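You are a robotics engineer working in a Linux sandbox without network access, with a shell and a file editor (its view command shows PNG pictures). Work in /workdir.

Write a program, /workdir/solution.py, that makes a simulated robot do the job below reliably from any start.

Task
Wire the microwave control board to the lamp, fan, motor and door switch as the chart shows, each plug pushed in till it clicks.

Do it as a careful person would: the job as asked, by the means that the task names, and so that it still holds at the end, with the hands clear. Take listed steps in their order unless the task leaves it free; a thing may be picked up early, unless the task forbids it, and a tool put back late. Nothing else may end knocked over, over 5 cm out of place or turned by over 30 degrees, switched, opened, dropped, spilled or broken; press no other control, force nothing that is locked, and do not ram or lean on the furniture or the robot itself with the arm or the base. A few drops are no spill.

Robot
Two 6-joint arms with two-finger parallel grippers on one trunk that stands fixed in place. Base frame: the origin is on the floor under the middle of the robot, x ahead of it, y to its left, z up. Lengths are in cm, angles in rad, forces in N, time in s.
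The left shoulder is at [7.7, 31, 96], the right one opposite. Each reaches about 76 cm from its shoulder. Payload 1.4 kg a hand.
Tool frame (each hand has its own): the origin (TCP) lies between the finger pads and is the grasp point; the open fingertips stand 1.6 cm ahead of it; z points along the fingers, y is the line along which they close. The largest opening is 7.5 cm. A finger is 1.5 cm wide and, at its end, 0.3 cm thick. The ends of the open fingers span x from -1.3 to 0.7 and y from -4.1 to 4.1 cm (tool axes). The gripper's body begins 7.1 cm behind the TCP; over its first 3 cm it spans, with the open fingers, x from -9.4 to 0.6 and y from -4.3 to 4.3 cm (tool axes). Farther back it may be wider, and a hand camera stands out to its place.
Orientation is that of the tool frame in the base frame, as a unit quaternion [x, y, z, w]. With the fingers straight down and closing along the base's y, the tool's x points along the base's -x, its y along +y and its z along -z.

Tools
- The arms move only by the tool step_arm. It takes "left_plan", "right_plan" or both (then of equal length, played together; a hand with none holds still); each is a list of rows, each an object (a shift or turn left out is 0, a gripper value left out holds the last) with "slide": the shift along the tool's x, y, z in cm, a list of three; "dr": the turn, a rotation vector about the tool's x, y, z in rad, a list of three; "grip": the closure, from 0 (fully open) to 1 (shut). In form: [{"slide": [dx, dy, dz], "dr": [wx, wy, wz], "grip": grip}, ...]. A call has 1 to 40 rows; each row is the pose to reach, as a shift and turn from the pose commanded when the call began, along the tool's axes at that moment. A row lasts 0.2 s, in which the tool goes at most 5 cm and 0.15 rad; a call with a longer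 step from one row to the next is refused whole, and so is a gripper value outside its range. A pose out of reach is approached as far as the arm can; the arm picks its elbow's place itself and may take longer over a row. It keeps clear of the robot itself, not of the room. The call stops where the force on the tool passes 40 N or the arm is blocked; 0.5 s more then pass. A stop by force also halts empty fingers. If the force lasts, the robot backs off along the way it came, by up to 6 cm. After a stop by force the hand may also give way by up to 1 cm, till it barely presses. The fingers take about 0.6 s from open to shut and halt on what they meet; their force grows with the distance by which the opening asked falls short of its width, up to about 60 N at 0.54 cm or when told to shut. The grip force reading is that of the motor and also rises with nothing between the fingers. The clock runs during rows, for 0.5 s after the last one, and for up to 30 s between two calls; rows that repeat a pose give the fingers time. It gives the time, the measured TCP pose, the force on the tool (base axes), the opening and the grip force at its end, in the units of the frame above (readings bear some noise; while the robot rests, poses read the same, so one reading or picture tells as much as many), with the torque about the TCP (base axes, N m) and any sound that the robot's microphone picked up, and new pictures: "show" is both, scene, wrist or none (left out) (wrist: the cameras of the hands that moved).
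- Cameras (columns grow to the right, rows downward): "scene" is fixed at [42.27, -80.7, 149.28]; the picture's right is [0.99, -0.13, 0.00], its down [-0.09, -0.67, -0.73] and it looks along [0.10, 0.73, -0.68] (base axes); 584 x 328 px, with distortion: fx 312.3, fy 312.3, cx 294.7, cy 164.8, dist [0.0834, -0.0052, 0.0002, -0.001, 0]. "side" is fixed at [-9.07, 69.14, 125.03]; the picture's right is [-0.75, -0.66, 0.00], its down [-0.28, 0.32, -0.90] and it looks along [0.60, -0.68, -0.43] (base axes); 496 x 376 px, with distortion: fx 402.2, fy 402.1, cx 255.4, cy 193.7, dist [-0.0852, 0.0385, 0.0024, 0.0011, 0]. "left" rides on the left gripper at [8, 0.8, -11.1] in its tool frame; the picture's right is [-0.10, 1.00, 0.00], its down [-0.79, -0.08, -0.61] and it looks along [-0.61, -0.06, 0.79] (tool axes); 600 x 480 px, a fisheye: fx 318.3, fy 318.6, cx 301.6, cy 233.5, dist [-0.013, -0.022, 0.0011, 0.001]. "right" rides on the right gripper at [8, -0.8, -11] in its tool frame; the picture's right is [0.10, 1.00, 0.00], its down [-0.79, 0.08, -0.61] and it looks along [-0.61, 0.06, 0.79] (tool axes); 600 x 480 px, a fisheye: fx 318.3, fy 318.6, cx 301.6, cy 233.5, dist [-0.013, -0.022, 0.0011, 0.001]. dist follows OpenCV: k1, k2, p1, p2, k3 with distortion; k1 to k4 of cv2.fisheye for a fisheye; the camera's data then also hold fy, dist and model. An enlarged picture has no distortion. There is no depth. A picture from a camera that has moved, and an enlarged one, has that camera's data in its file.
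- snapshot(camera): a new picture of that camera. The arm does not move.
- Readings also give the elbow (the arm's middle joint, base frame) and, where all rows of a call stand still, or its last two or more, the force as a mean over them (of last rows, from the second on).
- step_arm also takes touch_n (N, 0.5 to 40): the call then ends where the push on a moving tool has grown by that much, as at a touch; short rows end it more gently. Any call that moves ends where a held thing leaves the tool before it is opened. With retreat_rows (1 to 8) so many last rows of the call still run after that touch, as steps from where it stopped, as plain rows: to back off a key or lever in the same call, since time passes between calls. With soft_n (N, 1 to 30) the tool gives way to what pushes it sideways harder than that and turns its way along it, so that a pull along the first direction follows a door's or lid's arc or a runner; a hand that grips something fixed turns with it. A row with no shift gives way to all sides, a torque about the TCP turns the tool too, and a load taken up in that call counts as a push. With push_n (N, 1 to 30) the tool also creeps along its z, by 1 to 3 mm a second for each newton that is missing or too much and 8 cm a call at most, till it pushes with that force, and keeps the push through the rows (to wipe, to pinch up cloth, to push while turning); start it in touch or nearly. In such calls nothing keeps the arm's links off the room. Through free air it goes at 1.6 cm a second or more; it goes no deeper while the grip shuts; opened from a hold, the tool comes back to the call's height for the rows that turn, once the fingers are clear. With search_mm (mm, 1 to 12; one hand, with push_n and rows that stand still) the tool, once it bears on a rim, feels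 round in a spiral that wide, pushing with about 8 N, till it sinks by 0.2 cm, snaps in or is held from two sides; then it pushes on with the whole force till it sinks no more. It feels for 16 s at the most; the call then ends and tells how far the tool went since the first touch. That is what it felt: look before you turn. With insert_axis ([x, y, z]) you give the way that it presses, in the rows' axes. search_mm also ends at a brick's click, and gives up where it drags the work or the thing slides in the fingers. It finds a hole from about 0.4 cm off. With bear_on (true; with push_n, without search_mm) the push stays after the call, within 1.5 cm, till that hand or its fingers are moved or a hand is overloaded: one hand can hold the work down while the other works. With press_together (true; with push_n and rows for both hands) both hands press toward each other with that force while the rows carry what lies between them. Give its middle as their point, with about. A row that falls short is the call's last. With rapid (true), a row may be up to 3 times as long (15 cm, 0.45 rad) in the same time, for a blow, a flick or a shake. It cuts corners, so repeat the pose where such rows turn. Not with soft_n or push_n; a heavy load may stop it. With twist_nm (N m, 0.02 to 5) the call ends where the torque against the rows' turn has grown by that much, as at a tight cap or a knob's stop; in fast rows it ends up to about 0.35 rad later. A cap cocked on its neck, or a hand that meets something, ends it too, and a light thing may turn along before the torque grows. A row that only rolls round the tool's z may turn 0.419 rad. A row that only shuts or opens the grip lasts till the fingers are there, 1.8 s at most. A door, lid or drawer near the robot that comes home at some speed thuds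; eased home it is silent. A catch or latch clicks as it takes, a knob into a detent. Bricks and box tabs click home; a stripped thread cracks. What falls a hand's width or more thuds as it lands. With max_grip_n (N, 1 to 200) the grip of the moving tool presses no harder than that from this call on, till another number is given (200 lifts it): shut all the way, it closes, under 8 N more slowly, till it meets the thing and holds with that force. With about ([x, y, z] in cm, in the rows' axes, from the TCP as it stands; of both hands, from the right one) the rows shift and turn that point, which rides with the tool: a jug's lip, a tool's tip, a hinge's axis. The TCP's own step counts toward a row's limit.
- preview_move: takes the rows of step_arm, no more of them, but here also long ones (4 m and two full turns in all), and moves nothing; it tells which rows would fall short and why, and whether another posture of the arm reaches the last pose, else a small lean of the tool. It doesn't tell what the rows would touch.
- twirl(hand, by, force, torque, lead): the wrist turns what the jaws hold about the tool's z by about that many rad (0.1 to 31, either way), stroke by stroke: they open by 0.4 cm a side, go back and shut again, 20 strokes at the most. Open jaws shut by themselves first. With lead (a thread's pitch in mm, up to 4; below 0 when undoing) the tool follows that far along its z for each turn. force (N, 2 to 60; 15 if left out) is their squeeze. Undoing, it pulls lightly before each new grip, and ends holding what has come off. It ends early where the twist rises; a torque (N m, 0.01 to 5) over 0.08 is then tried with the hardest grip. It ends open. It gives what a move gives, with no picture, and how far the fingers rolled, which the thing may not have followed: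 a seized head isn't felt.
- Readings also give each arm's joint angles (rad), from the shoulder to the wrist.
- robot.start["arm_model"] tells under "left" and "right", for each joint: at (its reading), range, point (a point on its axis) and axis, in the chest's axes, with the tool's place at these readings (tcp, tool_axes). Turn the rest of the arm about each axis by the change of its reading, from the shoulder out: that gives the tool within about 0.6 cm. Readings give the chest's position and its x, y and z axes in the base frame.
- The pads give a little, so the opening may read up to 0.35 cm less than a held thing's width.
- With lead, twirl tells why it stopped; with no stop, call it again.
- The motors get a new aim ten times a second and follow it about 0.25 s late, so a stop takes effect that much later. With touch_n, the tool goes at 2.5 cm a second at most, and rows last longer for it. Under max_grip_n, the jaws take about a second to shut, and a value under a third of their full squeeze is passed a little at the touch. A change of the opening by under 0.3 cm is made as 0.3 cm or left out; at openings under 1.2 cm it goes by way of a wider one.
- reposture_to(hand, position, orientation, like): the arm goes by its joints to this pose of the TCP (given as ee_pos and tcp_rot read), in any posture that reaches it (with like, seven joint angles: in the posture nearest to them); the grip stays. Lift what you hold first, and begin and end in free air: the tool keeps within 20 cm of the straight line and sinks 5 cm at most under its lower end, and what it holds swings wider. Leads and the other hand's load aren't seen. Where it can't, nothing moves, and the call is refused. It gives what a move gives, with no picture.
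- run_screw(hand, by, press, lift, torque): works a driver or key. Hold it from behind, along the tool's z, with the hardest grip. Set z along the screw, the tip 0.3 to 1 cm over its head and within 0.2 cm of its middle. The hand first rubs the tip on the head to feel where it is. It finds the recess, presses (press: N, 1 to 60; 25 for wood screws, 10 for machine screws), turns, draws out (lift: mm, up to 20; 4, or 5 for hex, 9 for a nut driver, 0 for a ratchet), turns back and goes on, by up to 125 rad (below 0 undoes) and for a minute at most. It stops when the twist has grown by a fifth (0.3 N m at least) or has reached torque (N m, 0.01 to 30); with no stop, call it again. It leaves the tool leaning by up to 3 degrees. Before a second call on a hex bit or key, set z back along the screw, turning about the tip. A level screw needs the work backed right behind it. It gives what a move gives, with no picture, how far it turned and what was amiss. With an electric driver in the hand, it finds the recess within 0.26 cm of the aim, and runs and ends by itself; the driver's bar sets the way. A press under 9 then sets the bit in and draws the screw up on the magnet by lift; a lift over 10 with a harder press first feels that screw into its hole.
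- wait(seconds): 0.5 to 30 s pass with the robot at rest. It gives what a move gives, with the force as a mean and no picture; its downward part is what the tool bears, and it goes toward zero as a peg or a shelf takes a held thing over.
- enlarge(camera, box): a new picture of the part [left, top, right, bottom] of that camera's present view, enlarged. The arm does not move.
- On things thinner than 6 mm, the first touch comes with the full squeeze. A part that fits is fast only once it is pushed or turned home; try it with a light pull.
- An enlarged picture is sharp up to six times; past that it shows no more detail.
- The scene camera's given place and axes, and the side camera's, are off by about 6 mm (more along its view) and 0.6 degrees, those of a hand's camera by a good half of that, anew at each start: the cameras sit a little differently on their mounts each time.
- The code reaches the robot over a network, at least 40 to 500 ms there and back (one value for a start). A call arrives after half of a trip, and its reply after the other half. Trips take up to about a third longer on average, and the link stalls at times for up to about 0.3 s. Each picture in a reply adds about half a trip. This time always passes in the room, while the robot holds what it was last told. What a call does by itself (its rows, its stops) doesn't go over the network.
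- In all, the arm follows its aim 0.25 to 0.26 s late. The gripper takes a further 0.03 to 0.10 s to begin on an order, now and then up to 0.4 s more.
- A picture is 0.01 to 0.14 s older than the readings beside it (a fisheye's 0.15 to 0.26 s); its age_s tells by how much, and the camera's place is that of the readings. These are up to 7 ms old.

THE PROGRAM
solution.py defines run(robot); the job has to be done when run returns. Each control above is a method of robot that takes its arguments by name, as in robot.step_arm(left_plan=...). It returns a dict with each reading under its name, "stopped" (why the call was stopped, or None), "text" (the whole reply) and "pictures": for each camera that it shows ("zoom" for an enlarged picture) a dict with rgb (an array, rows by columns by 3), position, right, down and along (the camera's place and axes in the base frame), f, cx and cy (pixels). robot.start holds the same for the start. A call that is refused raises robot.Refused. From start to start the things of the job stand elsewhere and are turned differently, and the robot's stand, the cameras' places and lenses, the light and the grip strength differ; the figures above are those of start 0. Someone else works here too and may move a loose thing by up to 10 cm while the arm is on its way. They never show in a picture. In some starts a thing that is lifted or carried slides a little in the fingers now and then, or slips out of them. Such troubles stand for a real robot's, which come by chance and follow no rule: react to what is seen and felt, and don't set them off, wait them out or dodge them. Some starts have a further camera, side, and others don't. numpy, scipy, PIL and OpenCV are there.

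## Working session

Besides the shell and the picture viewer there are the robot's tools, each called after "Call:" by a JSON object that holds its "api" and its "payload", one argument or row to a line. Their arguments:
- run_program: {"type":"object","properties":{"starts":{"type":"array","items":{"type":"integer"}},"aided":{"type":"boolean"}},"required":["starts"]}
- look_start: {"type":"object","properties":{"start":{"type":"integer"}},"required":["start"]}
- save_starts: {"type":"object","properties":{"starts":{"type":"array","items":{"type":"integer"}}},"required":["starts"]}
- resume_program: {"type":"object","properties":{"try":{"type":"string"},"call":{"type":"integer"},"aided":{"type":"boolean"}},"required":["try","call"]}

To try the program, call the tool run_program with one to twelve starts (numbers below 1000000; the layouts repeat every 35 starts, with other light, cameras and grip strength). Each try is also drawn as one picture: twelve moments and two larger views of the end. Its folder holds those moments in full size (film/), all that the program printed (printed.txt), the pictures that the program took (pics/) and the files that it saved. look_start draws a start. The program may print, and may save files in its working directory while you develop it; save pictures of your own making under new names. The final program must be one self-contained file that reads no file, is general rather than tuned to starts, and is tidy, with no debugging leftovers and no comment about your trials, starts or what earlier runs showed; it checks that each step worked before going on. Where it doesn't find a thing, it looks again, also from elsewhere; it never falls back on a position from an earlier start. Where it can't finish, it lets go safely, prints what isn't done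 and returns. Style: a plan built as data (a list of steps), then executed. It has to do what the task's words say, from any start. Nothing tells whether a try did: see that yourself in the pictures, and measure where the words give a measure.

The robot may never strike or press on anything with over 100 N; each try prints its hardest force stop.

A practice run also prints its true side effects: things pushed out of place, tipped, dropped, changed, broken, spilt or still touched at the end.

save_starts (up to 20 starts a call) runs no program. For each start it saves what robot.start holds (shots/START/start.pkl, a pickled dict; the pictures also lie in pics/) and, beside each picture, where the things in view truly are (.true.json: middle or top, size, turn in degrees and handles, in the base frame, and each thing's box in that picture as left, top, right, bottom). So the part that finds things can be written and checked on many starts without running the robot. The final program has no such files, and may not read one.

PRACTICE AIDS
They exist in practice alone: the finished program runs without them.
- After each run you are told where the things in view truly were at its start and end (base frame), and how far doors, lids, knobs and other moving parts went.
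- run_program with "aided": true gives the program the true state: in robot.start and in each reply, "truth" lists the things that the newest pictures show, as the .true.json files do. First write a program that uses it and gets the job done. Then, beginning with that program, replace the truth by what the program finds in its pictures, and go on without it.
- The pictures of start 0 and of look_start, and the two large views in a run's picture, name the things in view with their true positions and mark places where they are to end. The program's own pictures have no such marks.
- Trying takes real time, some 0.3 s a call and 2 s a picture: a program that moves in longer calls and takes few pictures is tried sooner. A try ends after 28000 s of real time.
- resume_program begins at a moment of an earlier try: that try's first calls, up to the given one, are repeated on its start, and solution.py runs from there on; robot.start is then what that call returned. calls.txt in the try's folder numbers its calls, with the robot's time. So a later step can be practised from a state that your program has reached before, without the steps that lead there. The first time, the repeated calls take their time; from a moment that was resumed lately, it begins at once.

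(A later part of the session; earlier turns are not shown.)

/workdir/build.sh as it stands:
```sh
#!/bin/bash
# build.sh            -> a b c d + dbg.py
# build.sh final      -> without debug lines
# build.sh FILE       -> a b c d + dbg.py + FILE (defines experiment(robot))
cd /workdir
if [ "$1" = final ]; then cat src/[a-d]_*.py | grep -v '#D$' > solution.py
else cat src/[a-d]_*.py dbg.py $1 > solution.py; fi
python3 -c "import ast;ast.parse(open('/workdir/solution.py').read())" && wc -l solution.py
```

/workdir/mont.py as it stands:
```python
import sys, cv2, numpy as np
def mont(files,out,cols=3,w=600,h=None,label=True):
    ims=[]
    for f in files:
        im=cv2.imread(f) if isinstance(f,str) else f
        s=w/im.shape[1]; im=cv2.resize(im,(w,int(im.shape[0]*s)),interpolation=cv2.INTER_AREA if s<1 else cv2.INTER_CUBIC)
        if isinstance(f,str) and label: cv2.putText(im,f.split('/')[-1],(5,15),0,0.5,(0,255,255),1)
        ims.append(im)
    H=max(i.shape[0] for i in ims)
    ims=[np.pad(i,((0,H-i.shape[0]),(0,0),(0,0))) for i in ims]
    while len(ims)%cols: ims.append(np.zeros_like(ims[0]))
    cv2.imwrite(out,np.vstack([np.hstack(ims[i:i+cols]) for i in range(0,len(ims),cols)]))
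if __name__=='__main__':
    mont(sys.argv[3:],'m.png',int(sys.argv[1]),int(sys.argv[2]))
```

View /workdir/runs/072_start348/film.png

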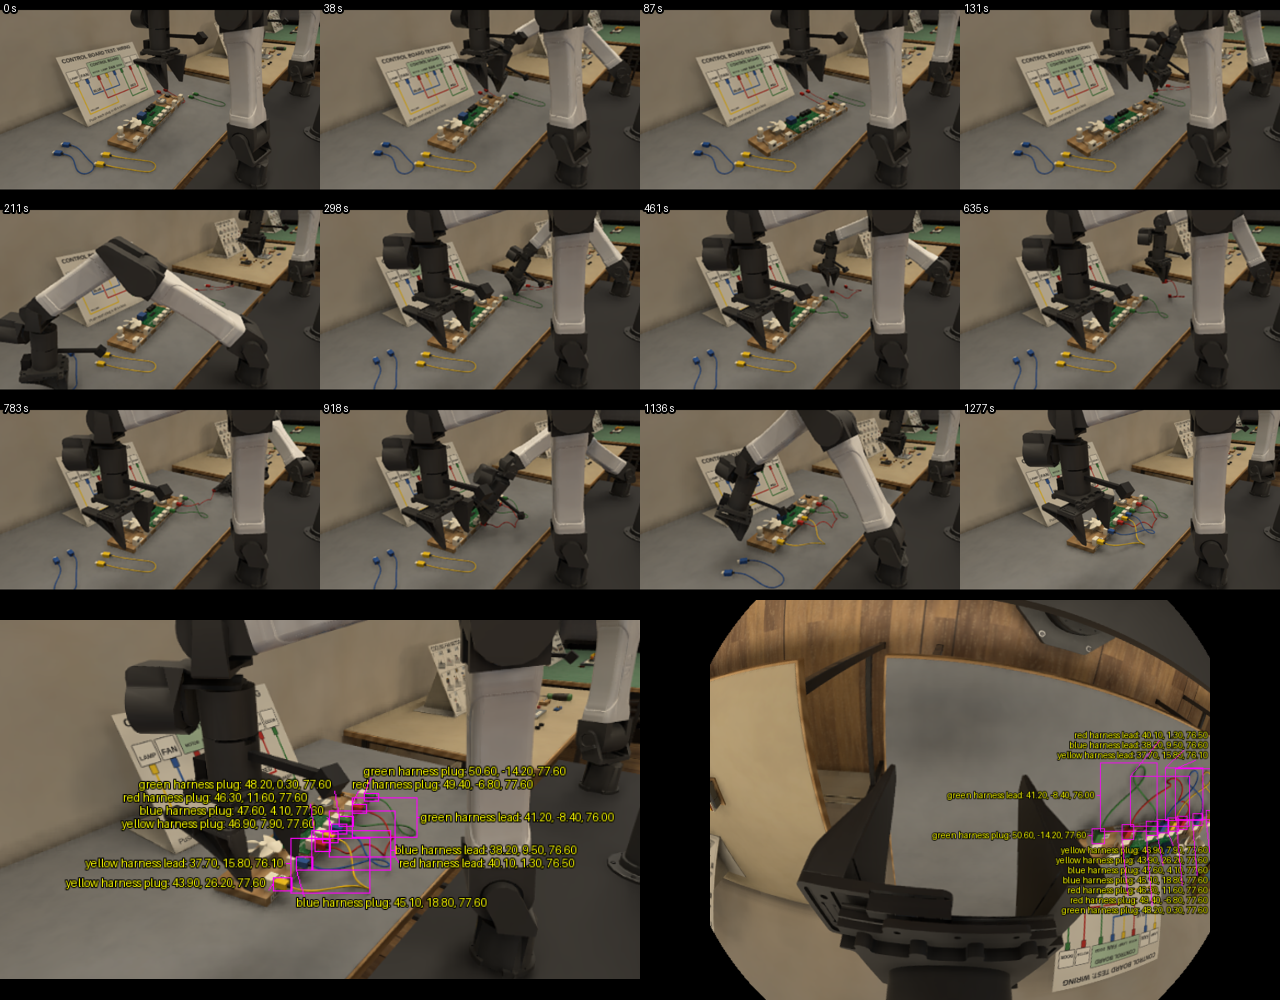

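```bash
cd /workdir && grep -v '  rig \|  down\|  nose\| peck\|  spot\|  lead \|  pulse\|stray\|mount\|haul' runs/072_start348/log.txt | cut -c1-170 | head -150
```

```text
  10   edge {'left': 48, 'right': 53.5}
  17   swing [ 9.38 -7.82] 0.44 2.37 [-0.63 -0.89  2.07]
  20 **  step_arm stopped in row 4 (right hand): the held thing left the tool; the commanded pose is now the measured one 
  25 !! setback (swing): the load doesn't follow
  33   swing [ 6.87 -7.82] 0.44 2.37 [0.03 0.89 2.24]
  51   edge {'left': 48, 'right': 54.5}
  51   clear [ 50.  -48.   10.3] [ 36.  -48.   18.1] 34 0.0
  51   hoist red [ 51.64 -18.64 -21.2 ] [-0.  -8.6 -0. ] 10
  61   pinched -0.35 0.26 [-0.14 -0.29 -0.79] [-3.82 -1.24  6.81]
  64   landed 0.26 [-2.   -0.6  -0.52] [4.93 0.37 2.16]
  69   edge {'left': 48, 'right': 54.5}
  69   found {'green': ('right', 13.157182390602081), 'red': ('right', 30.25901762548169)} True
  75   swing [-6.35  8.79] 0.44 2.37 [ 0.28 -0.43  3.63]
 100   edge {'left': 68.0, 'right': 54.5}
 101   entangled {'yellow': 0, 'blue': 0} {'yellow': 15.076926009786495, 'blue': 1.9994622014233205}
 101   clear [51.71 45.79 54.4 ] [46.  54.  49.4] 29 0.0
 101   hoist blue [50.15 44.02 74.4 ] [-0.  -8.6 -0. ] 10
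 112   pinched -1.1 0.22 [-0.1  -0.15  0.14] [-1.24 -0.22  6.78]
 114   landed 0.22 [-0.21 -0.24 -0.17] [ 0.59 -0.4   1.07]
 119   edge {'left': 68.0, 'right': 54.5}
 119   found {'green': ('right', 13.157182390602081), 'red': ('right', 30.25901762548169), 'yellow': ('left', 15.404199957061785), 'blue': ('left', 34.636586956985155)} F
 122   edge {'left': 68.0, 'right': 54.0}
 122   remote green 14.2 False True
 122 ==== connect {'colour': 'green', 'socket': 7, 'side': 'right'} 227 cpu 8 03:08:56
 126   crowded [ 52.62 -27.78  -1.8 ] False False 2.07
 126  take insert right [ 52.8  -22.95  -1.5 ] [-0.  1.] (0.44, False)
 135   gripped 1.41
 137   held [ 0.14  0.02  0.2  -0.7   0.1  -0.2 ] 1.41 0.36/0.90
 159   socket 7 0.81 -0.01 painted 1.0 merit 0.78 0.84 
 159 ==== connect {'colour': 'green', 'socket': 5, 'side': 'right'} 278 cpu 10 03:10:06
 162  take insert right [ 52.65 -28.04  -2.6 ] [-1.  2.] (0.44, False)
 171   gripped 1.41
 173   held [-0.01  0.04  0.03  0.    0.1  -0.  ] 1.41 0.82/0.83
 176 !! setback (advance): the plug has slid in the fingers
 177   place [ 46.  -32.  -37.7] (-0.3, 0.3) 20.4 [array([ -6.15, -16.9 , -45.8 ])]
 177   lay [ 46.  -32.  -37.7] 0.0
 190  take insert right [ 46.21 -31.37 -57.7 ] [-0.  0.] (0.44, False)
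 200   gripped 1.38
 202   held [-0.07  0.03  0.05  0.    0.6  -0.  ] 1.38 1.00/1.00
 229   socket 5 0.82 -0.02 painted 1.0 merit 0.8 0.86 
 231   edge {'left': 68.0, 'right': 54.0}
 231   remote red 38.3 False True
 231 ==== connect {'colour': 'red', 'socket': 6, 'side': 'right'} 396 cpu 14 03:12:28
 235   crowded [ 52.82 -42.7   16.7 ] False False 2.18
 235  take move right [ 55.2  -31.92  39.1 ] [-90.   1.] (0.44, False)
 254   gripped 1.18
 254   place [ 54.  -30.    8.7] () 34.6 []
 254   lay [ 54.  -30.    8.7] 62.0
 265   crowded [ 52.57 -40.85 -41.8 ] False False 1.17
 265  take move right [ 55.34 -28.88 -28.2 ] [90. 16.] (0.44, False)
 281   gripped 1.18
 281   place [ 48.  -30.    8.3] () 41.1 []
 281   lay [ 48.  -30.    8.3] -62.0
 292   crowded [ 52.43 -40.74   0.7 ] False False 0.84
 292  take move right [ 48.66 -31.07  24.7 ] [-90.  21.] (0.44, False)
 307   gripped 1.18
 307   place [ 50.  -24.    8.2] () 36.0 []
 307   lay [ 50.  -24.    8.2] 62.0
 319   crowded [ 47.43 -33.48 -42.8 ] False False 0.63
 319  take move right [ 50.7  -23.16 -24.3 ] [89. 21.] (0.44, False)
 320   resync [  3. -16.  27.  -6.  -0.  -1.]
 344   gripped 1.18
 344   place [ 42.  -22.    8.2] () 36.9 []
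 344   lay [ 42.  -22.    8.2] -62.0
 355   crowded [ 47.14 -33.28  -4.6 ] False False 0.53
 355  take move right [ 42.92 -22.76  27.  ] [85. 24.] (0.44, False)
 369   gripped 1.22
 369   place [ 44.  -24.  -12.2] () 35.1 []
 369   lay [ 44.  -24.  -12.2] 62.0
 379  take move right [ 45.27 -23.02 -47.6 ] [-90.  27.] (0.44, False)
 388   gripped 1.22
 388   place [ 46.  -26.   28.2] () 35.5 []
 388   lay [ 46.  -26.   28.2] -62.0
 399  take insert right [ 43.45 -29.36  69.  ] [-1. -1.] (0.44, False)
 407   gripped 1.38
 409   held [ 0.13  0.03  0.06 -0.   -0.2  -0.  ] 1.38 0.78/0.81
 431   socket 6 0.79 -0.02 painted 1.0 merit 0.8 0.79 
 431 ==== connect {'colour': 'red', 'socket': 2, 'side': 'right'} 748 cpu 28 03:20:08
 434  take move right [ 46.78 -30.93 -74.1 ] [89. -5.] (0.44, False)
 447   gripped 1.22
 447   place [ 46.  -38.  -60.1] () 18.1 [array([ -8.42, -29.94, -68.8 ])]
 447   lay [ 46.  -38.  -60.1] 62.0
 458  take move right [ 48.28 -33.89 -73.3 ] [-88.  -1.] (0.44, False)
 466   gripped 1.18
 466   place [ 48.  -38.  -36.9] () 52.0 [array([ -6.75, -30.3 , -45.8 ])]
 466   lay [ 48.  -38.  -36.9] 62.0
 475  take move right [ 50.05 -35.89 -72.7 ] [-89.  -1.] (0.44, False)
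 488   gripped 1.22
 488   place [ 52.  -38.  -11.4] () 31.8 [array([ -2.48, -30.99, -20.1 ])]
 488   lay [ 52.  -38.  -11.4] 62.0
 498  take insert right [ 52.52 -36.73 -49.8 ] [-0.  0.] (0.6, False)
 506   gripped 1.38
 508   held [ 0.11  0.03 -0.03 -0.   -0.   -0.  ] 1.38 1.00/1.00
 552   socket 2 0.84 -0.03 painted 1.0 merit 0.78 0.75 
 554   edge {'left': 68.0, 'right': 54.0}
 554   remote yellow 20.1 False True
 554 ==== connect {'colour': 'yellow', 'socket': 0, 'side': 'left'} 974 cpu 34 03:24:02
 558   crowded [49.87 39.83 20.5 ] False False 2.08
 558  take insert left [51.83 35.64 23.4 ] [1. 0.] (0.44, False)
 567   gripped 1.38
 569   held [ 0.09 -0.02  0.09  0.   -0.1   0.  ] 1.38 0.87/0.89
 597   socket 0 0.83 0.01 painted 1.0 merit 0.75 0.76 
 597 ==== connect {'colour': 'yellow', 'socket': 3, 'side': 'left'} 1033 cpu 37 03:25:11
 600  take insert left [48.99 39.59  6.7 ] [ 0. -1.] (0.44, False)
 608   gripped 1.38
 610   held [ 0.08 -0.02 -0.04  0.   -0.1  -0.  ] 1.38 0.93/0.92
 632   socket 3 0.83 0.02 painted 1.0 merit 0.71 0.79 
 634   edge {'left': 68.0, 'right': 54.0}
 634   remote blue 47.1 False True
 634   clear [ 36.66  38.98 -47.4 ] [ 34.   36.  -37.8] 23 0.0
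 634   hoist blue [ 47.76  51.41 -85.9 ] [-0.  -8.6 -0. ] 4
 644   pinched -1.1 0.19 [0.   0.45 0.01] [-1.86 -0.69  7.14]
 646   landed 0.19 [0.08 0.04 0.1 ] [-0.03  0.69  1.72]
 651   edge {'left': 68.0, 'right': 54.0}
 651   remote blue 33.8 False True
 651 ==== connect {'colour': 'blue', 'socket': 1, 'side': 'left'} 1127 cpu 40 03:26:42
 655   crowded [49.89 44.78 35.4 ] False False 2.13
 655  take insert left [50.16 38.4  43.8 ] [0. 0.] (0.44, False)
 663   gripped 1.38
 665   held [-0.02 -0.02 -0.01  0.   -0.2   0.  ] 1.38 0.90/0.92
 692   socket 1 0.83 -0.0 painted 1.0 merit 0.69 0.69 
 692 ==== connect {'colour': 'blue', 'socket': 4, 'side': 'left'} 1184 cpu 42 03:27:48
 695  take insert left [49.19 44.6  62.3 ] [-0. -0.] (0.44, False)
 704   gripped 1.41
 706   held [-0.07 -0.02  0.    0.    0.1   0.  ] 1.38 0.81/0.91
 729   socket 4 0.8 0.01 painted 1.0 merit 0.75 0.83 
 729 ==== connect {'colour': 'yellow', 'socket': 0, 'side': 'left'} 1241 cpu 43 03:28:56
 732   socket 0 0.83 -0.0 painted 1.0 merit 0.79 0.77 
 732 ==== connect {'colour': 'blue', 'socket': 1, 'side': 'left'} 1245 cpu 44 03:29:00
 735   socket 1 0.83 -0.0 painted 1.0 merit 0.69 0.71 
 735 ==== connect {'colour': 'red', 'socket': 2, 'side': 'right'} 1249 cpu 44 03:29:03
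 738   socket 2 0.82 -0.03 painted 1.0 merit 0.7 0.79 
 738 ==== connect {'colour': 'yellow', 'socket': 3, 'side': 'left'} 1252 cpu 44 03:29:07
 741   socket 3 0.83 0.02 painted 1.0 merit 0.74 0.81 
 741 ==== connect {'colour': 'blue', 'socket': 4, 'side': 'left'} 1255 cpu 45 03:29:10
 741 ==== connect {'colour': 'green', 'socket': 5, 'side': 'right'} 1255 cpu 45 03:29:10
 744   socket 5 0.82 -0.03 painted 1.0 merit 0.67 0.82 
 744 ==== connect {'colour': 'red', 'socket': 6, 'side': 'right'} 1259 cpu 45 03:29:13
 748   socket 6 0.81 0.04 painted 1.0 merit 0.83 0.77 
 748 ==== connect {'colour': 'green', 'socket': 7, 'side': 'right'} 1268 cpu 45 03:29:19
 751   socket 7 0.82 0.0 painted 1.0 merit 0.8 0.83 
 751 ==== connect {'colour': 'yellow', 'socket': 0, 'side': 'left'} 1272 cpu 45 03:29:22
 751 ==== connect {'colour': 'blue', 'socket': 1, 'side': 'left'} 1272 cpu 45 03:29:22
 751 ==== connect {'colour': 'red', 'socket': 2, 'side': 'right'} 1272 cpu 45 03:29:22
 751 ==== connect {'colour': 'yellow', 'socket': 3, 'side': 'left'} 1272 cpu 45 03:29:22
 751 ==== connect {'colour': 'blue', 'socket': 4, 'side': 'left'} 1272 cpu 45 03:29:22
 751 ==== connect {'colour': 'green', 'socket': 5, 'side': 'right'} 1272 cpu 45 03:29:22
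 751 ==== connect {'colour': 'red', 'socket': 6, 'side': 'right'} 1272 cpu 45 03:29:22
 751 ==== connect {'colour': 'green', 'socket': 7, 'side': 'right'} 1272 cpu 45 03:29:22
 751 ==== connect {'colour': 'yellow', 'socket': 0, 'side': 'left'} 1272 cpu 45 03:29:22
```

```bash
cd /workdir && mkdir -p old/v10 && cp src/*.py old/v10/ && ./build.sh final && python3 names.py | tail -4; grep -n -i 'log(\|dbg\|truth\|open(\|pickle\|#D\|trial\|earlier\|\brun\b\|start [0-9]' solution.py; python3 -m pyflakes solution.py 2>&1 | head; awk 'length>130' solution.py | wc -l; grep -n "print(" solution.py; cp solution.py old/final_v10.py
```

```text
1732 solution.py
unused local across in clear_way
unused local tilt in clear_way
attrs undefined set()
long lines [] lines 1732
109:        tone = np.log(cv2.GaussianBlur(self.rgb.astype(np.float32), (0, 0), 0.7) + 12) @ OPPONENT.T
763:    def in_the_open(self, places):
801:            self.spots[colour], self.leads[colour] = spots[self.in_the_open(spots)], places[self.in_the_open(places)]
1308:            run = (bow, 0) if bow else (out[:2] - (x, y)) * min(1, lift / norm(out[:2] - (x, y)))
1309:            stops = np.array([top, out, (x + run[0], y + run[1], TABLE + lift), (x, y, TABLE + 0.8)])
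1651:        """Run a step and give its result. If it fails, say so and leave the hand empty and free."""
1724:def run(robot):
python3.13: No module named pyflakes
0
1114:            print(f"the {side} fingertips weren't seen; that camera's place is taken as given")
1657:            print(f"setback ({step.__name__}): {fault}")
1662:                print("while letting go:", fault)
1721:            print(f"step failed ({name}): {fault}")
1732:    print("not done: " + ", ".join(missing) if missing else "done: all eight plugs are home")
```

Call:
{"api": "run_program", "payload": {
  "starts": [358,363,365,373,374,364,357,375,383,389,391,378]
}}

```text
start 358: the program ran to its end; ended at 504 s after 416 calls; force stops 0; side effects: none; picture: runs/073_start358/film.png
truly, at the start (base frame, cm): yellow harness lead middle [38.7, 30.0, 74.2]; yellow harness plug middle [48.8, 33.7, 74.6], turned -83.0 degrees; yellow harness plug middle [49.4, 28.9, 74.6], turned -83.0 degrees; blue harness lead middle [49.1, 46.8, 74.2]; blue harness plug middle [59.5, 44.4, 74.6], turned -116.0 degrees; blue harness plug middle [57.4, 40.0, 74.6], turned -116.0 degrees; red harness lead middle [44.7, -42.7, 74.2]; red harness plug middle [52.9, -35.7, 74.6], turned -63.0 degrees; red harness plug middle [55.1, -40.0, 74.6], turned -63.0 degrees; green harness lead middle [52.1, -31.9, 74.2]; green harness plug middle [62.1, -29.1, 74.6], turned -80.0 degrees; green harness plug middle [63.0, -33.9, 74.6], turned -80.0 degrees
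truly, at the end (base frame, cm): yellow harness lead middle [36.3, 11.1, 76.3]; yellow harness plug middle [44.2, 2.3, 77.6], turned -88.0 degrees; yellow harness plug middle [43.6, 20.9, 77.6], turned -88.0 degrees; blue harness lead middle [34.9, 6.6, 76.5]; blue harness plug middle [44.4, -1.5, 77.6], turned -88.0 degrees; blue harness plug middle [43.8, 13.4, 77.6], turned -88.0 degrees; red harness lead middle [35.7, -5.0, 76.2]; red harness plug middle [44.8, -12.6, 77.6], turned -88.0 degrees; red harness plug middle [44.1, 6.0, 77.6], turned -85.0 degrees; green harness lead middle [36.6, -12.3, 76.1]; green harness plug middle [45.0, -20.1, 77.6], turned -89.0 degrees; green harness plug middle [44.5, -5.3, 77.6], turned -87.0 degrees
done: all eight plugs are home

start 363: the program ran to its end; ended at 1002 s after 545 calls; force stops 0; side effects: none; picture: runs/073_start363/film.png
truly, at the start (base frame, cm): yellow harness lead middle [65.2, 38.2, 74.2]; yellow harness plug middle [75.9, 37.3, 74.6], turned -107.0 degrees; yellow harness plug middle [74.5, 32.7, 74.6], turned -107.0 degrees; blue harness lead middle [52.9, 47.3, 74.2]; blue harness plug middle [62.6, 52.1, 74.6], turned -77.0 degrees; blue harness plug middle [63.7, 47.4, 74.6], turned -77.0 degrees; red harness lead middle [59.4, -23.7, 74.2]; red harness plug middle [69.1, -28.3, 74.6], turned -129.0 degrees; red harness plug middle [66.1, -32.1, 74.6], turned -129.0 degrees; green harness lead middle [50.8, -18.7, 74.3]; green harness plug middle [62.0, -19.3, 74.6], turned -106.0 degrees; green harness plug middle [59.8, -23.6, 74.7], turned -100.0 degrees
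truly, at the end (base frame, cm): yellow harness lead middle [38.6, 20.5, 76.4]; yellow harness plug middle [45.4, 10.2, 77.6], turned -97.0 degrees; yellow harness plug middle [47.7, 28.7, 77.6], turned -97.0 degrees; blue harness lead middle [37.4, 14.8, 76.1]; blue harness plug middle [44.9, 6.5, 77.6], turned -97.0 degrees; blue harness plug middle [46.8, 21.2, 77.6], turned -97.0 degrees; red harness lead middle [36.6, 5.5, 76.4]; red harness plug middle [43.5, -4.5, 77.6], turned -99.0 degrees; red harness plug middle [45.8, 13.9, 77.6], turned -95.0 degrees; green harness lead middle [35.1, -3.5, 75.8]; green harness plug middle [42.6, -12.0, 77.6], turned -98.0 degrees; green harness plug middle [44.4, 2.6, 77.6], turned -96.0 degrees
done: all eight plugs are home

start 365: the program ran to its end; ended at 996 s after 845 calls; force stops 0; side effects: none; picture: runs/073_start365/film.png
truly, at the start (base frame, cm): yellow harness lead middle [39.8, 36.7, 74.2]; yellow harness plug middle [50.1, 39.9, 74.7], turned -86.0 degrees; yellow harness plug middle [50.5, 35.1, 74.6], turned -86.0 degrees; blue harness lead middle [51.1, 41.8, 74.3]; blue harness plug middle [59.8, 41.6, 74.6], turned -75.0 degrees; blue harness plug middle [61.0, 37.0, 74.6], turned -75.0 degrees; red harness lead middle [45.6, -32.5, 74.4]; red harness plug middle [56.0, -29.7, 74.6], turned -85.0 degrees; red harness plug middle [56.2, -34.6, 74.6], turned -89.0 degrees; green harness lead middle [41.4, -27.0, 74.4]; green harness plug middle [49.8, -20.0, 74.6], turned -64.0 degrees; green harness plug middle [51.5, -24.5, 74.6], turned -64.0 degrees
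truly, at the end (base frame, cm): yellow harness lead middle [42.5, 19.3, 76.2]; yellow harness plug middle [49.6, 9.3, 77.6], turned -95.0 degrees; yellow harness plug middle [51.1, 27.8, 77.6], turned -94.0 degrees; blue harness lead middle [41.5, 13.4, 76.6]; blue harness plug middle [49.3, 5.5, 77.6], turned -95.0 degrees; blue harness plug middle [50.5, 20.3, 77.6], turned -94.0 degrees; red harness lead middle [43.7, 3.7, 77.1]; red harness plug middle [48.3, -5.6, 77.6], turned 85.0 degrees; red harness plug middle [49.9, 13.1, 77.6], turned 86.0 degrees; green harness lead middle [42.9, -3.1, 76.8]; green harness plug middle [47.7, -13.0, 77.6], turned -97.0 degrees; green harness plug middle [48.9, 1.7, 77.6], turned -95.0 degrees
setback (advance): the hand doesn't get down to the plug
setback (advance): the fingers didn't close on the plug
setback (advance): the hand doesn't get down to the plug
setback (advance): the plug has slid in the fingers
setback (advance): the hand doesn't get down to the plug
setback (advance): the hand doesn't get down to the plug
setback (advance): the hand doesn't get down to the plug
setback (advance): the fingers didn't close on the plug
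done: all eight plugs are home

start 373: the program ran to its end; ended at 1027 s after 815 calls; force stops 0; side effects: none; picture: runs/073_start373/film.png
truly, at the start (base frame, cm): yellow harness lead middle [55.4, 17.5, 76.9]; yellow harness plug middle [64.7, 20.4, 74.6], turned -95.0 degrees; yellow harness plug middle [64.3, 15.6, 74.6], turned -95.0 degrees; blue harness lead middle [56.5, 30.0, 74.2]; blue harness plug middle [65.5, 35.9, 74.6], turned -69.0 degrees; blue harness plug middle [67.1, 31.4, 74.6], turned -69.0 degrees; red harness lead middle [56.6, -44.3, 74.2]; red harness plug middle [67.3, -42.8, 74.6], turned -95.0 degrees; red harness plug middle [66.8, -47.6, 74.6], turned -95.0 degrees; green harness lead middle [51.3, -37.1, 74.2]; green harness plug middle [59.7, -30.3, 74.6], turned -64.0 degrees; green harness plug middle [61.8, -34.6, 74.6], turned -64.0 degrees
truly, at the end (base frame, cm): yellow harness lead middle [42.0, 9.7, 75.8]; yellow harness plug middle [47.8, -1.2, 77.6], turned -92.0 degrees; yellow harness plug middle [48.5, 17.4, 77.6], turned -92.0 degrees; blue harness lead middle [39.5, 3.0, 75.8]; blue harness plug middle [47.6, -5.0, 77.6], turned -93.0 degrees; blue harness plug middle [48.2, 9.9, 77.6], turned -92.0 degrees; red harness lead middle [39.5, -6.4, 76.4]; red harness plug middle [47.2, -16.1, 77.6], turned -93.0 degrees; red harness plug middle [47.9, 2.6, 77.6], turned -90.0 degrees; green harness lead middle [38.7, -15.8, 75.8]; green harness plug middle [46.9, -23.5, 77.6], turned -96.0 degrees; green harness plug middle [47.5, -8.8, 77.6], turned -91.0 degrees
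setback (advance): the plug has slid in the fingers
setback (advance): there is no free place for the plug
setback (advance): there is no free place for the plug
setback (advance): there is no free place for the plug
done: all eight plugs are home

start 374: the program ran to its end; ended at 677 s after 519 calls; force stops 0; side effects: none; picture: runs/073_start374/film.png
truly, at the start (base frame, cm): yellow harness lead middle [39.9, 34.2, 74.3]; yellow harness plug middle [50.5, 34.5, 74.7], turned -103.0 degrees; yellow harness plug middle [50.1, 30.7, 74.6], turned -97.0 degrees; blue harness lead middle [47.5, 40.9, 74.4]; blue harness plug middle [55.1, 48.7, 74.6], turned -57.0 degrees; blue harness plug middle [57.4, 44.5, 74.6], turned -58.0 degrees; red harness lead middle [37.7, -32.3, 74.2]; red harness plug middle [48.3, -33.4, 74.6], turned -109.0 degrees; red harness plug middle [46.8, -38.0, 74.6], turned -109.0 degrees; green harness lead middle [43.7, -30.0, 74.4]; green harness plug middle [53.3, -26.7, 74.6], turned -73.0 degrees; green harness plug middle [54.7, -31.3, 74.6], turned -73.0 degrees; test rig middle [50.3, 2.4, 77.6], turned -90.0 degrees; wiring chart middle [70.1, 4.7, 87.3], turned -89.0 degrees
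truly, at the end (base frame, cm): yellow harness lead middle [36.3, 14.3, 76.5]; yellow harness plug middle [43.8, 4.4, 77.6], turned -91.0 degrees; yellow harness plug middle [43.9, 22.9, 77.6], turned -89.0 degrees; blue harness lead middle [36.1, 9.1, 76.0]; blue harness plug middle [43.8, 0.5, 77.6], turned -90.0 degrees; blue harness plug middle [43.9, 15.4, 77.6], turned -90.0 degrees; red harness lead middle [35.8, -1.3, 76.1]; red harness plug middle [43.7, -10.5, 77.6], turned -92.0 degrees; red harness plug middle [43.9, 8.1, 77.6], turned -90.0 degrees; green harness lead middle [35.4, -10.6, 75.9]; green harness plug middle [43.7, -18.1, 77.6], turned -91.0 degrees; green harness plug middle [43.8, -3.3, 77.6], turned -88.0 degrees
done: all eight plugs are home

start 364: the program ran to its end; ended at 760 s after 545 calls; force stops 0; side effects: none; picture: runs/073_start364/film.png
truly, at the start (base frame, cm): yellow harness lead middle [59.5, 20.9, 74.2]; yellow harness plug middle [68.6, 26.7, 74.6], turned -70.0 degrees; yellow harness plug middle [70.2, 22.2, 74.6], turned -70.0 degrees; blue harness lead middle [35.7, 45.9, 74.2]; blue harness plug middle [45.4, 41.4, 74.6], turned -128.0 degrees; blue harness plug middle [42.5, 37.6, 74.6], turned -128.0 degrees; red harness lead middle [41.2, -31.6, 74.4]; red harness plug middle [51.5, -28.6, 74.6], turned -87.0 degrees; red harness plug middle [51.8, -33.4, 74.6], turned -86.0 degrees; green harness lead middle [47.2, -27.8, 74.2]; green harness plug middle [57.5, -24.5, 74.6], turned -85.0 degrees; green harness plug middle [57.8, -29.3, 74.6], turned -85.0 degrees; test rig middle [54.8, 2.1, 77.7], turned -83.0 degrees
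truly, at the end (base frame, cm): yellow harness lead middle [38.9, 11.6, 76.3]; yellow harness plug middle [48.0, 3.3, 77.6], turned -83.0 degrees; yellow harness plug middle [45.8, 21.8, 77.6], turned -83.0 degrees; blue harness lead middle [39.0, 5.9, 76.0]; blue harness plug middle [48.4, -0.4, 77.6], turned -86.0 degrees; blue harness plug middle [46.7, 14.3, 77.6], turned -81.0 degrees; red harness lead middle [40.5, -3.4, 76.4]; red harness plug middle [49.7, -11.5, 77.6], turned -84.0 degrees; red harness plug middle [47.5, 7.0, 77.6], turned -82.0 degrees; green harness lead middle [41.3, -12.6, 75.8]; green harness plug middle [50.6, -18.9, 77.6], turned -85.0 degrees; green harness plug middle [48.9, -4.2, 77.6], turned -83.0 degrees
done: all eight plugs are home

start 357: the program ran to its end; ended at 673 s after 515 calls; force stops 0; side effects: none; picture: runs/073_start357/film.png
truly, at the start (base frame, cm): yellow harness lead middle [58.2, 18.9, 74.2]; yellow harness plug middle [67.4, 24.5, 74.6], turned -72.0 degrees; yellow harness plug middle [68.9, 19.9, 74.6], turned -72.0 degrees; blue harness lead middle [58.8, 40.8, 74.2]; blue harness plug middle [67.7, 46.9, 74.6], turned -68.0 degrees; blue harness plug middle [69.5, 42.5, 74.6], turned -68.0 degrees; red harness lead middle [60.5, -40.1, 74.2]; red harness plug middle [71.0, -37.9, 74.6], turned -91.0 degrees; red harness plug middle [70.9, -42.7, 74.6], turned -91.0 degrees; green harness lead middle [45.7, -32.3, 74.2]; green harness plug middle [55.1, -27.0, 74.6], turned -73.0 degrees; green harness plug middle [56.5, -31.6, 74.6], turned -73.0 degrees; test rig middle [51.6, 3.4, 77.7], turned -85.0 degrees
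truly, at the end (base frame, cm): yellow harness lead middle [36.2, 12.8, 76.4]; yellow harness plug middle [44.9, 4.6, 77.6], turned -85.0 degrees; yellow harness plug middle [43.0, 23.1, 77.6], turned -83.0 degrees; blue harness lead middle [35.3, 8.3, 76.5]; blue harness plug middle [45.2, 0.8, 77.6], turned -84.0 degrees; blue harness plug middle [43.8, 15.7, 77.6], turned -84.0 degrees; red harness lead middle [37.3, -2.0, 76.4]; red harness plug middle [46.4, -10.2, 77.6], turned -85.0 degrees; red harness plug middle [44.5, 8.3, 77.6], turned -83.0 degrees; green harness lead middle [37.9, -11.2, 75.8]; green harness plug middle [47.1, -17.7, 77.6], turned -85.0 degrees; green harness plug middle [45.6, -3.0, 77.6], turned -84.0 degrees
setback (advance): the plug has slid in the fingers
done: all eight plugs are home

start 375: the program ran to its end; ended at 796 s after 520 calls; force stops 0; side effects: none; picture: runs/073_start375/film.png
truly, at the start (base frame, cm): yellow harness lead middle [40.5, 29.2, 74.2]; yellow harness plug middle [49.6, 34.9, 74.6], turned -70.0 degrees; yellow harness plug middle [51.2, 30.4, 74.6], turned -71.0 degrees; blue harness lead middle [58.6, 25.0, 74.2]; blue harness plug middle [66.8, 31.8, 74.6], turned -63.0 degrees; blue harness plug middle [69.0, 27.5, 74.6], turned -63.0 degrees; red harness lead middle [59.3, -32.3, 74.2]; red harness plug middle [69.2, -27.2, 74.6], turned -89.0 degrees; red harness plug middle [69.3, -32.0, 74.6], turned -89.0 degrees; green harness lead middle [43.6, -30.2, 74.2]; green harness plug middle [53.6, -26.2, 74.6], turned -81.0 degrees; green harness plug middle [54.3, -31.0, 74.6], turned -82.0 degrees
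truly, at the end (base frame, cm): yellow harness lead middle [37.6, 11.6, 76.4]; yellow harness plug middle [46.6, 3.9, 77.6], turned -82.0 degrees; yellow harness plug middle [43.7, 22.2, 77.6], turned -81.0 degrees; blue harness lead middle [36.8, 6.9, 76.5]; blue harness plug middle [47.2, 0.1, 77.6], turned -81.0 degrees; blue harness plug middle [44.9, 14.8, 77.6], turned -81.0 degrees; red harness lead middle [39.5, -2.7, 76.3]; red harness plug middle [48.8, -10.8, 77.6], turned -83.0 degrees; red harness plug middle [46.0, 7.6, 77.6], turned -80.0 degrees; green harness lead middle [40.6, -12.3, 75.9]; green harness plug middle [50.0, -18.3, 77.6], turned -82.0 degrees; green harness plug middle [47.8, -3.7, 77.6], turned -81.0 degrees
done: all eight plugs are home

start 383: the program ran to its end; ended at 623 s after 439 calls; force stops 0; side effects: none; picture: runs/073_start383/film.png
truly, at the start (base frame, cm): yellow harness lead middle [40.6, 33.4, 74.2]; yellow harness plug middle [49.1, 40.0, 74.6], turned -65.0 degrees; yellow harness plug middle [51.1, 35.6, 74.6], turned -65.0 degrees; blue harness lead middle [56.1, 41.8, 74.2]; blue harness plug middle [65.1, 44.4, 74.6], turned -65.0 degrees; blue harness plug middle [67.1, 40.0, 74.6], turned -65.0 degrees; red harness lead middle [59.0, -17.6, 74.2]; red harness plug middle [69.7, -18.3, 74.6], turned -107.0 degrees; red harness plug middle [68.3, -22.9, 74.6], turned -107.0 degrees; green harness lead middle [41.6, -25.2, 74.2]; green harness plug middle [52.1, -23.0, 74.6], turned -91.0 degrees; green harness plug middle [52.0, -27.8, 74.6], turned -91.0 degrees
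truly, at the end (base frame, cm): yellow harness lead middle [37.6, 15.3, 76.1]; yellow harness plug middle [46.9, 7.4, 77.6], turned -81.0 degrees; yellow harness plug middle [43.8, 25.7, 77.6], turned -79.0 degrees; blue harness lead middle [38.1, 8.9, 76.4]; blue harness plug middle [47.5, 3.7, 77.6], turned -80.0 degrees; blue harness plug middle [45.1, 18.3, 77.6], turned -80.0 degrees; red harness lead middle [40.1, 0.6, 76.2]; red harness plug middle [49.4, -7.3, 77.6], turned -82.0 degrees; red harness plug middle [46.3, 11.1, 77.6], turned -79.0 degrees; green harness lead middle [41.1, -8.8, 75.8]; green harness plug middle [50.7, -14.7, 77.6], turned -81.0 degrees; green harness plug middle [48.2, -0.1, 77.6], turned -80.0 degrees
done: all eight plugs are home

start 389: the program ran to its end; ended at 664 s after 486 calls; force stops 0; side effects: none; picture: runs/073_start389/film.png
truly, at the start (base frame, cm): yellow harness lead middle [62.8, 18.6, 74.2]; yellow harness plug middle [71.9, 24.4, 74.6], turned -71.0 degrees; yellow harness plug middle [73.5, 19.8, 74.6], turned -71.0 degrees; blue harness lead middle [54.1, 32.2, 74.2]; blue harness plug middle [64.9, 32.7, 74.6], turned -101.0 degrees; blue harness plug middle [64.0, 27.9, 74.6], turned -101.0 degrees; red harness lead middle [53.5, -49.9, 74.2]; red harness plug middle [62.5, -44.1, 74.6], turned -70.0 degrees; red harness plug middle [64.2, -48.7, 74.6], turned -70.0 degrees; green harness lead middle [53.9, -38.0, 74.2]; green harness plug middle [62.4, -31.4, 74.6], turned -65.0 degrees; green harness plug middle [64.5, -35.7, 74.6], turned -65.0 degrees
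truly, at the end (base frame, cm): yellow harness lead middle [35.6, 4.6, 76.5]; yellow harness plug middle [46.2, -2.2, 77.6], turned -78.0 degrees; yellow harness plug middle [41.1, 15.6, 77.6], turned -73.0 degrees; blue harness lead middle [36.9, -0.9, 76.1]; blue harness plug middle [47.3, -5.9, 77.6], turned -75.0 degrees; blue harness plug middle [43.2, 8.4, 77.6], turned -72.0 degrees; red harness lead middle [39.8, -10.1, 76.7]; red harness plug middle [50.3, -16.6, 77.6], turned -74.0 degrees; red harness plug middle [45.2, 1.4, 77.6], turned -74.0 degrees; green harness lead middle [42.3, -19.1, 75.8]; green harness plug middle [52.4, -23.8, 77.6], turned -75.0 degrees; green harness plug middle [48.3, -9.6, 77.6], turned -74.0 degrees
done: all eight plugs are home

start 391: the program ran to its end; ended at 687 s after 438 calls; force stops 0; side effects: none; picture: runs/073_start391/film.png
truly, at the start (base frame, cm): yellow harness lead middle [59.8, 33.2, 74.2]; yellow harness plug middle [70.5, 31.9, 74.6], turned -110.0 degrees; yellow harness plug middle [68.8, 27.4, 74.6], turned -110.0 degrees; blue harness lead middle [65.7, 35.2, 74.5]; blue harness plug middle [75.4, 38.8, 74.6], turned -75.0 degrees; blue harness plug middle [76.6, 34.2, 74.6], turned -76.0 degrees; red harness lead middle [47.8, -38.5, 74.2]; red harness plug middle [57.7, -42.6, 74.6], turned -126.0 degrees; red harness plug middle [54.9, -46.5, 74.6], turned -126.0 degrees; green harness lead middle [52.3, -31.9, 74.2]; green harness plug middle [62.9, -29.8, 74.6], turned -91.0 degrees; green harness plug middle [62.7, -34.6, 74.6], turned -91.0 degrees
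truly, at the end (base frame, cm): yellow harness lead middle [38.0, 7.1, 76.3]; yellow harness plug middle [46.6, -1.3, 77.6], turned -85.0 degrees; yellow harness plug middle [44.9, 17.2, 77.6], turned -84.0 degrees; blue harness lead middle [38.1, 1.0, 75.9]; blue harness plug middle [46.9, -5.1, 77.6], turned -86.0 degrees; blue harness plug middle [45.6, 9.7, 77.6], turned -84.0 degrees; red harness lead middle [39.0, -7.7, 76.5]; red harness plug middle [47.9, -16.2, 77.6], turned -85.0 degrees; red harness plug middle [46.2, 2.4, 77.6], turned -85.0 degrees; green harness lead middle [40.2, -17.9, 75.9]; green harness plug middle [48.5, -23.7, 77.6], turned -86.0 degrees; green harness plug middle [47.2, -9.0, 77.6], turned -84.0 degrees
done: all eight plugs are home

start 378: the program ran to its end; ended at 707 s after 570 calls; force stops 2, the hardest at 40 N; side effects: none; picture: runs/073_start378/film.png
truly, at the start (base frame, cm): yellow harness lead middle [34.4, 43.9, 74.2]; yellow harness plug middle [45.2, 44.3, 74.6], turned -101.0 degrees; yellow harness plug middle [44.2, 39.5, 74.6], turned -101.0 degrees; blue harness lead middle [56.1, 44.0, 74.2]; blue harness plug middle [62.6, 52.6, 74.6], turned -51.0 degrees; blue harness plug middle [65.7, 48.9, 74.6], turned -51.0 degrees; red harness lead middle [36.7, -23.4, 74.2]; red harness plug middle [46.7, -27.3, 74.6], turned -124.0 degrees; red harness plug middle [44.0, -31.3, 74.6], turned -124.0 degrees; green harness lead middle [37.3, -13.9, 74.2]; green harness plug middle [47.2, -18.0, 74.6], turned -125.0 degrees; green harness plug middle [44.4, -21.9, 74.6], turned -125.0 degrees; test rig middle [56.4, 13.1, 77.6], turned -83.0 degrees
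truly, at the end (base frame, cm): yellow harness lead middle [41.1, 22.4, 76.3]; yellow harness plug middle [49.7, 14.3, 77.6], turned -83.0 degrees; yellow harness plug middle [47.6, 32.7, 77.6], turned -82.0 degrees; blue harness lead middle [40.1, 17.8, 76.6]; blue harness plug middle [50.2, 10.5, 77.6], turned -83.0 degrees; blue harness plug middle [48.4, 25.3, 77.6], turned -83.0 degrees; red harness lead middle [41.6, 7.3, 76.6]; red harness plug middle [51.4, -0.6, 77.6], turned 98.0 degrees; red harness plug middle [49.3, 18.0, 77.6], turned -83.0 degrees; green harness lead middle [43.0, -1.4, 75.9]; green harness plug middle [52.2, -7.9, 77.6], turned -89.0 degrees; green harness plug middle [50.6, 6.6, 77.6], turned -82.0 degrees
setback (advance): the plug can't be brought before the hole
done: all eight plugs are home
```

```bash
cd /workdir; ls runs/073_start378 | head; grep -n -i 'stop\|force' runs/073_start378/calls.txt | head; sed -n 1,5p runs/073_start378/calls.txt | cut -c1-250; wc -l runs/073_start378/calls.txt; cat runs/073_start378/printed.txt
```

```text
calls.txt
film
film.png
pics
printed.txt
solution.py
1 2.4 s step_arm
2 2.5 s snapshot
3 2.6 s enlarge
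4 4.7 s step_arm
5 4.8 s snapshot
570 runs/073_start378/calls.txt
setback (advance): the plug can't be brought before the hole
done: all eight plugs are home
```

View /workdir/runs/073_start378/film.png

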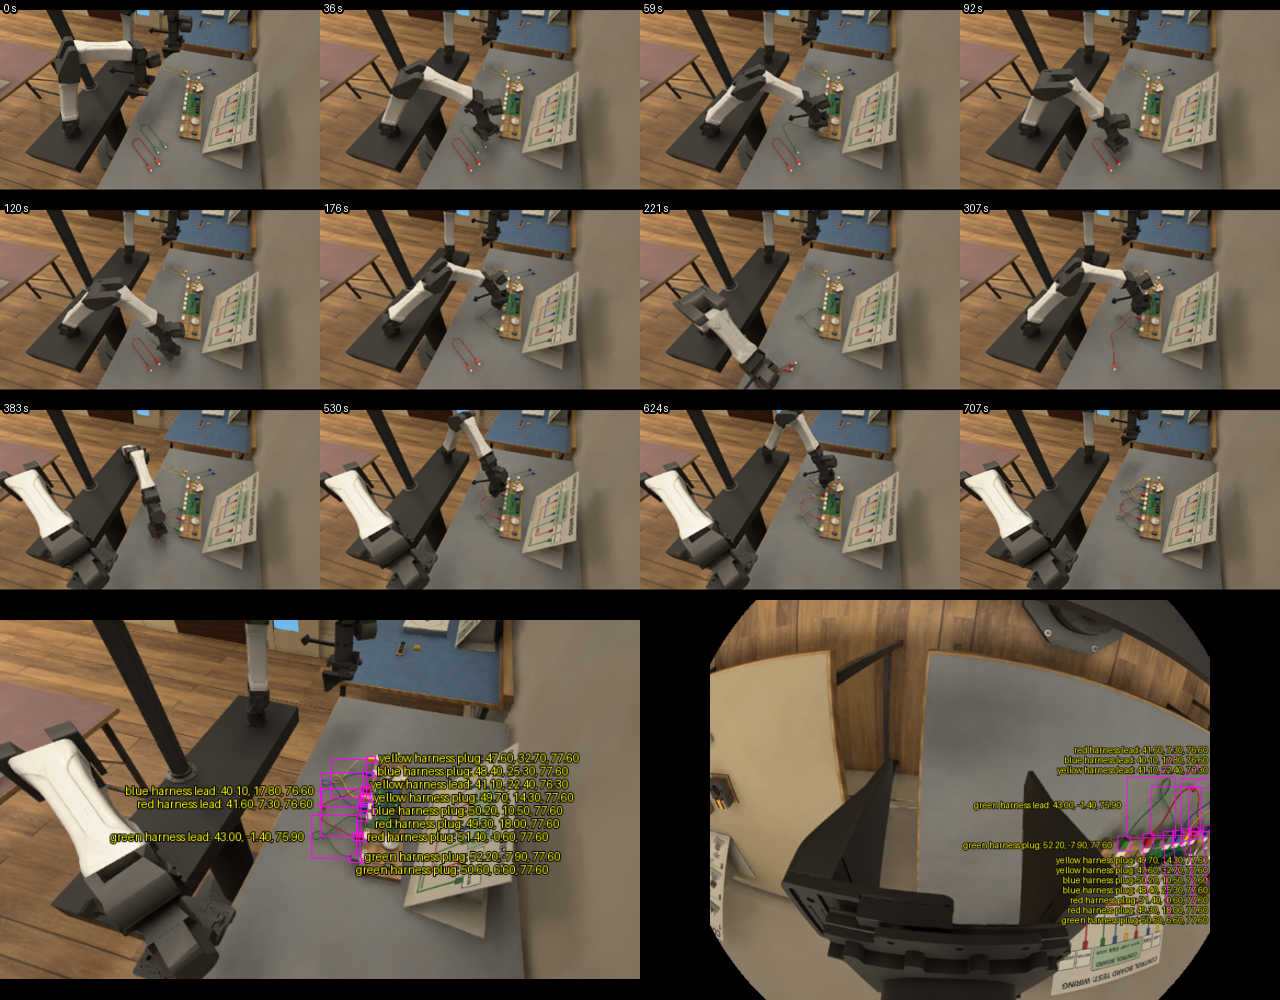

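View /workdir/runs/073_start365/film.png

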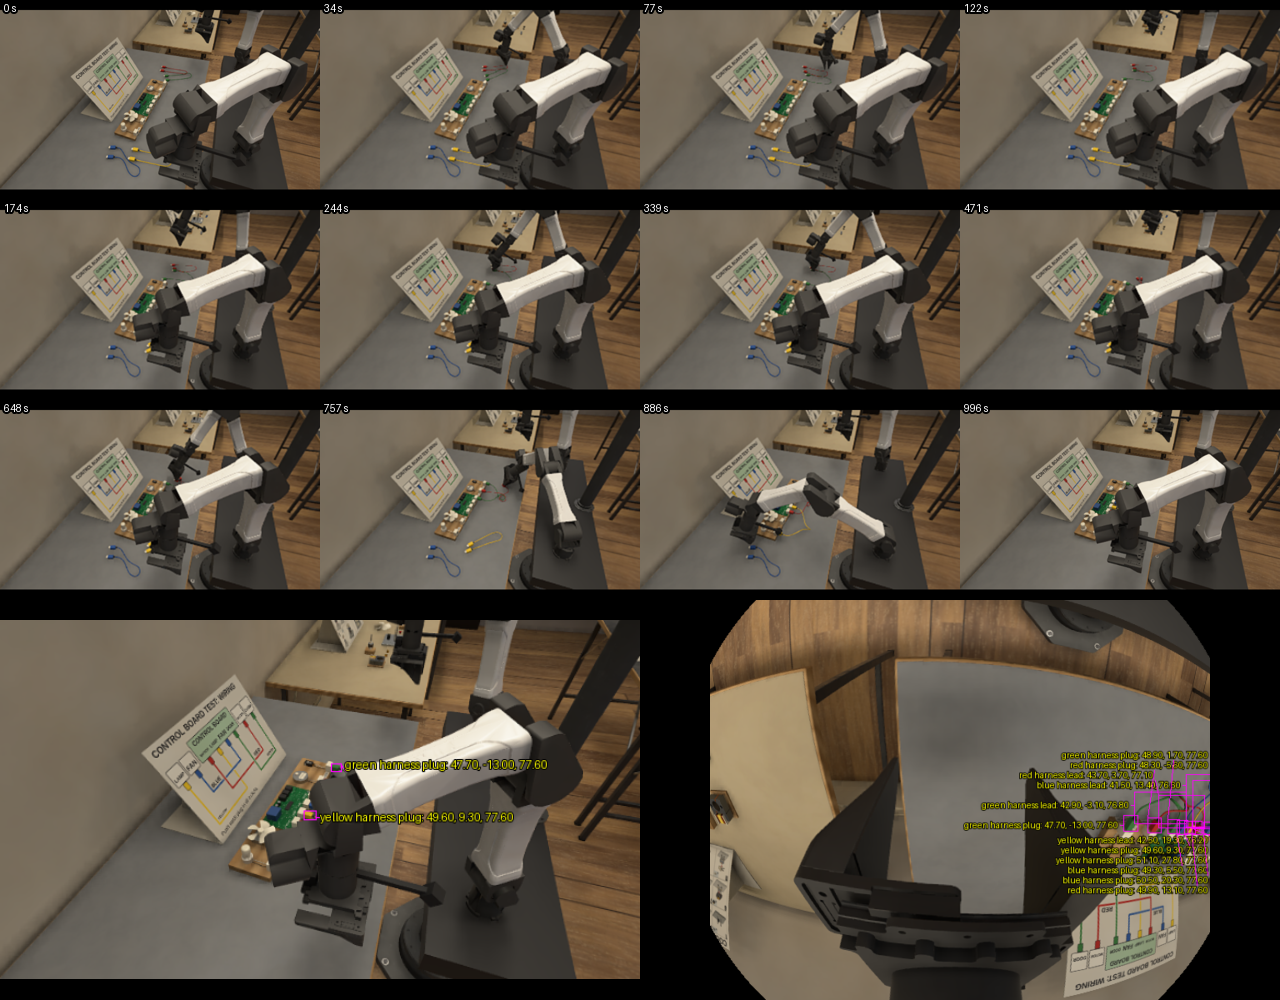

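```bash
cd /workdir && grep -n reposture runs/073_start378/calls.txt; for d in runs/073_*; do echo $d $(grep -c reposture $d/calls.txt); done; cat pv.py
```

```text
66:66 71.3 s reposture_to
116:116 139.4 s reposture_to
242:242 301.3 s reposture_to
297:297 378.8 s reposture_to
runs/073_start357 0
runs/073_start358 0
runs/073_start363 1
runs/073_start364 0
runs/073_start365 2
runs/073_start373 1
runs/073_start374 0
runs/073_start375 0
runs/073_start378 4
runs/073_start383 0
runs/073_start389 0
runs/073_start391 0
# pv.py RUNDIR COLS W call... : montage of the program's pictures nearest (at or before) these calls; fN = film frame N; dN = debug jpg
exec(open('off.py').read())
from mont import mont
r='/workdir/runs/'+sys.argv[1]; keys=sorted(shots(r)); ims=[]
for a in sys.argv[4:]:
    if a[0]=='f': im=cv2.imread(sorted(glob.glob(r+'/film/*.png'))[int(a[1:])])
    elif a[0]=='d': im=cv2.imread(sorted(glob.glob(f'{r}/d{int(a[1:]):03d}_*.jpg'))[-1])
    else:
        a=max(k for k in keys if k<=int(a)); im=pic(r,a).rgb[:,:,::-1].copy()
    cv2.putText(im,str(a),(5,22),0,0.8,(0,255,255),2); ims.append(im)
mont(ims,'m.png',int(sys.argv[2]),int(sys.argv[3]))
```

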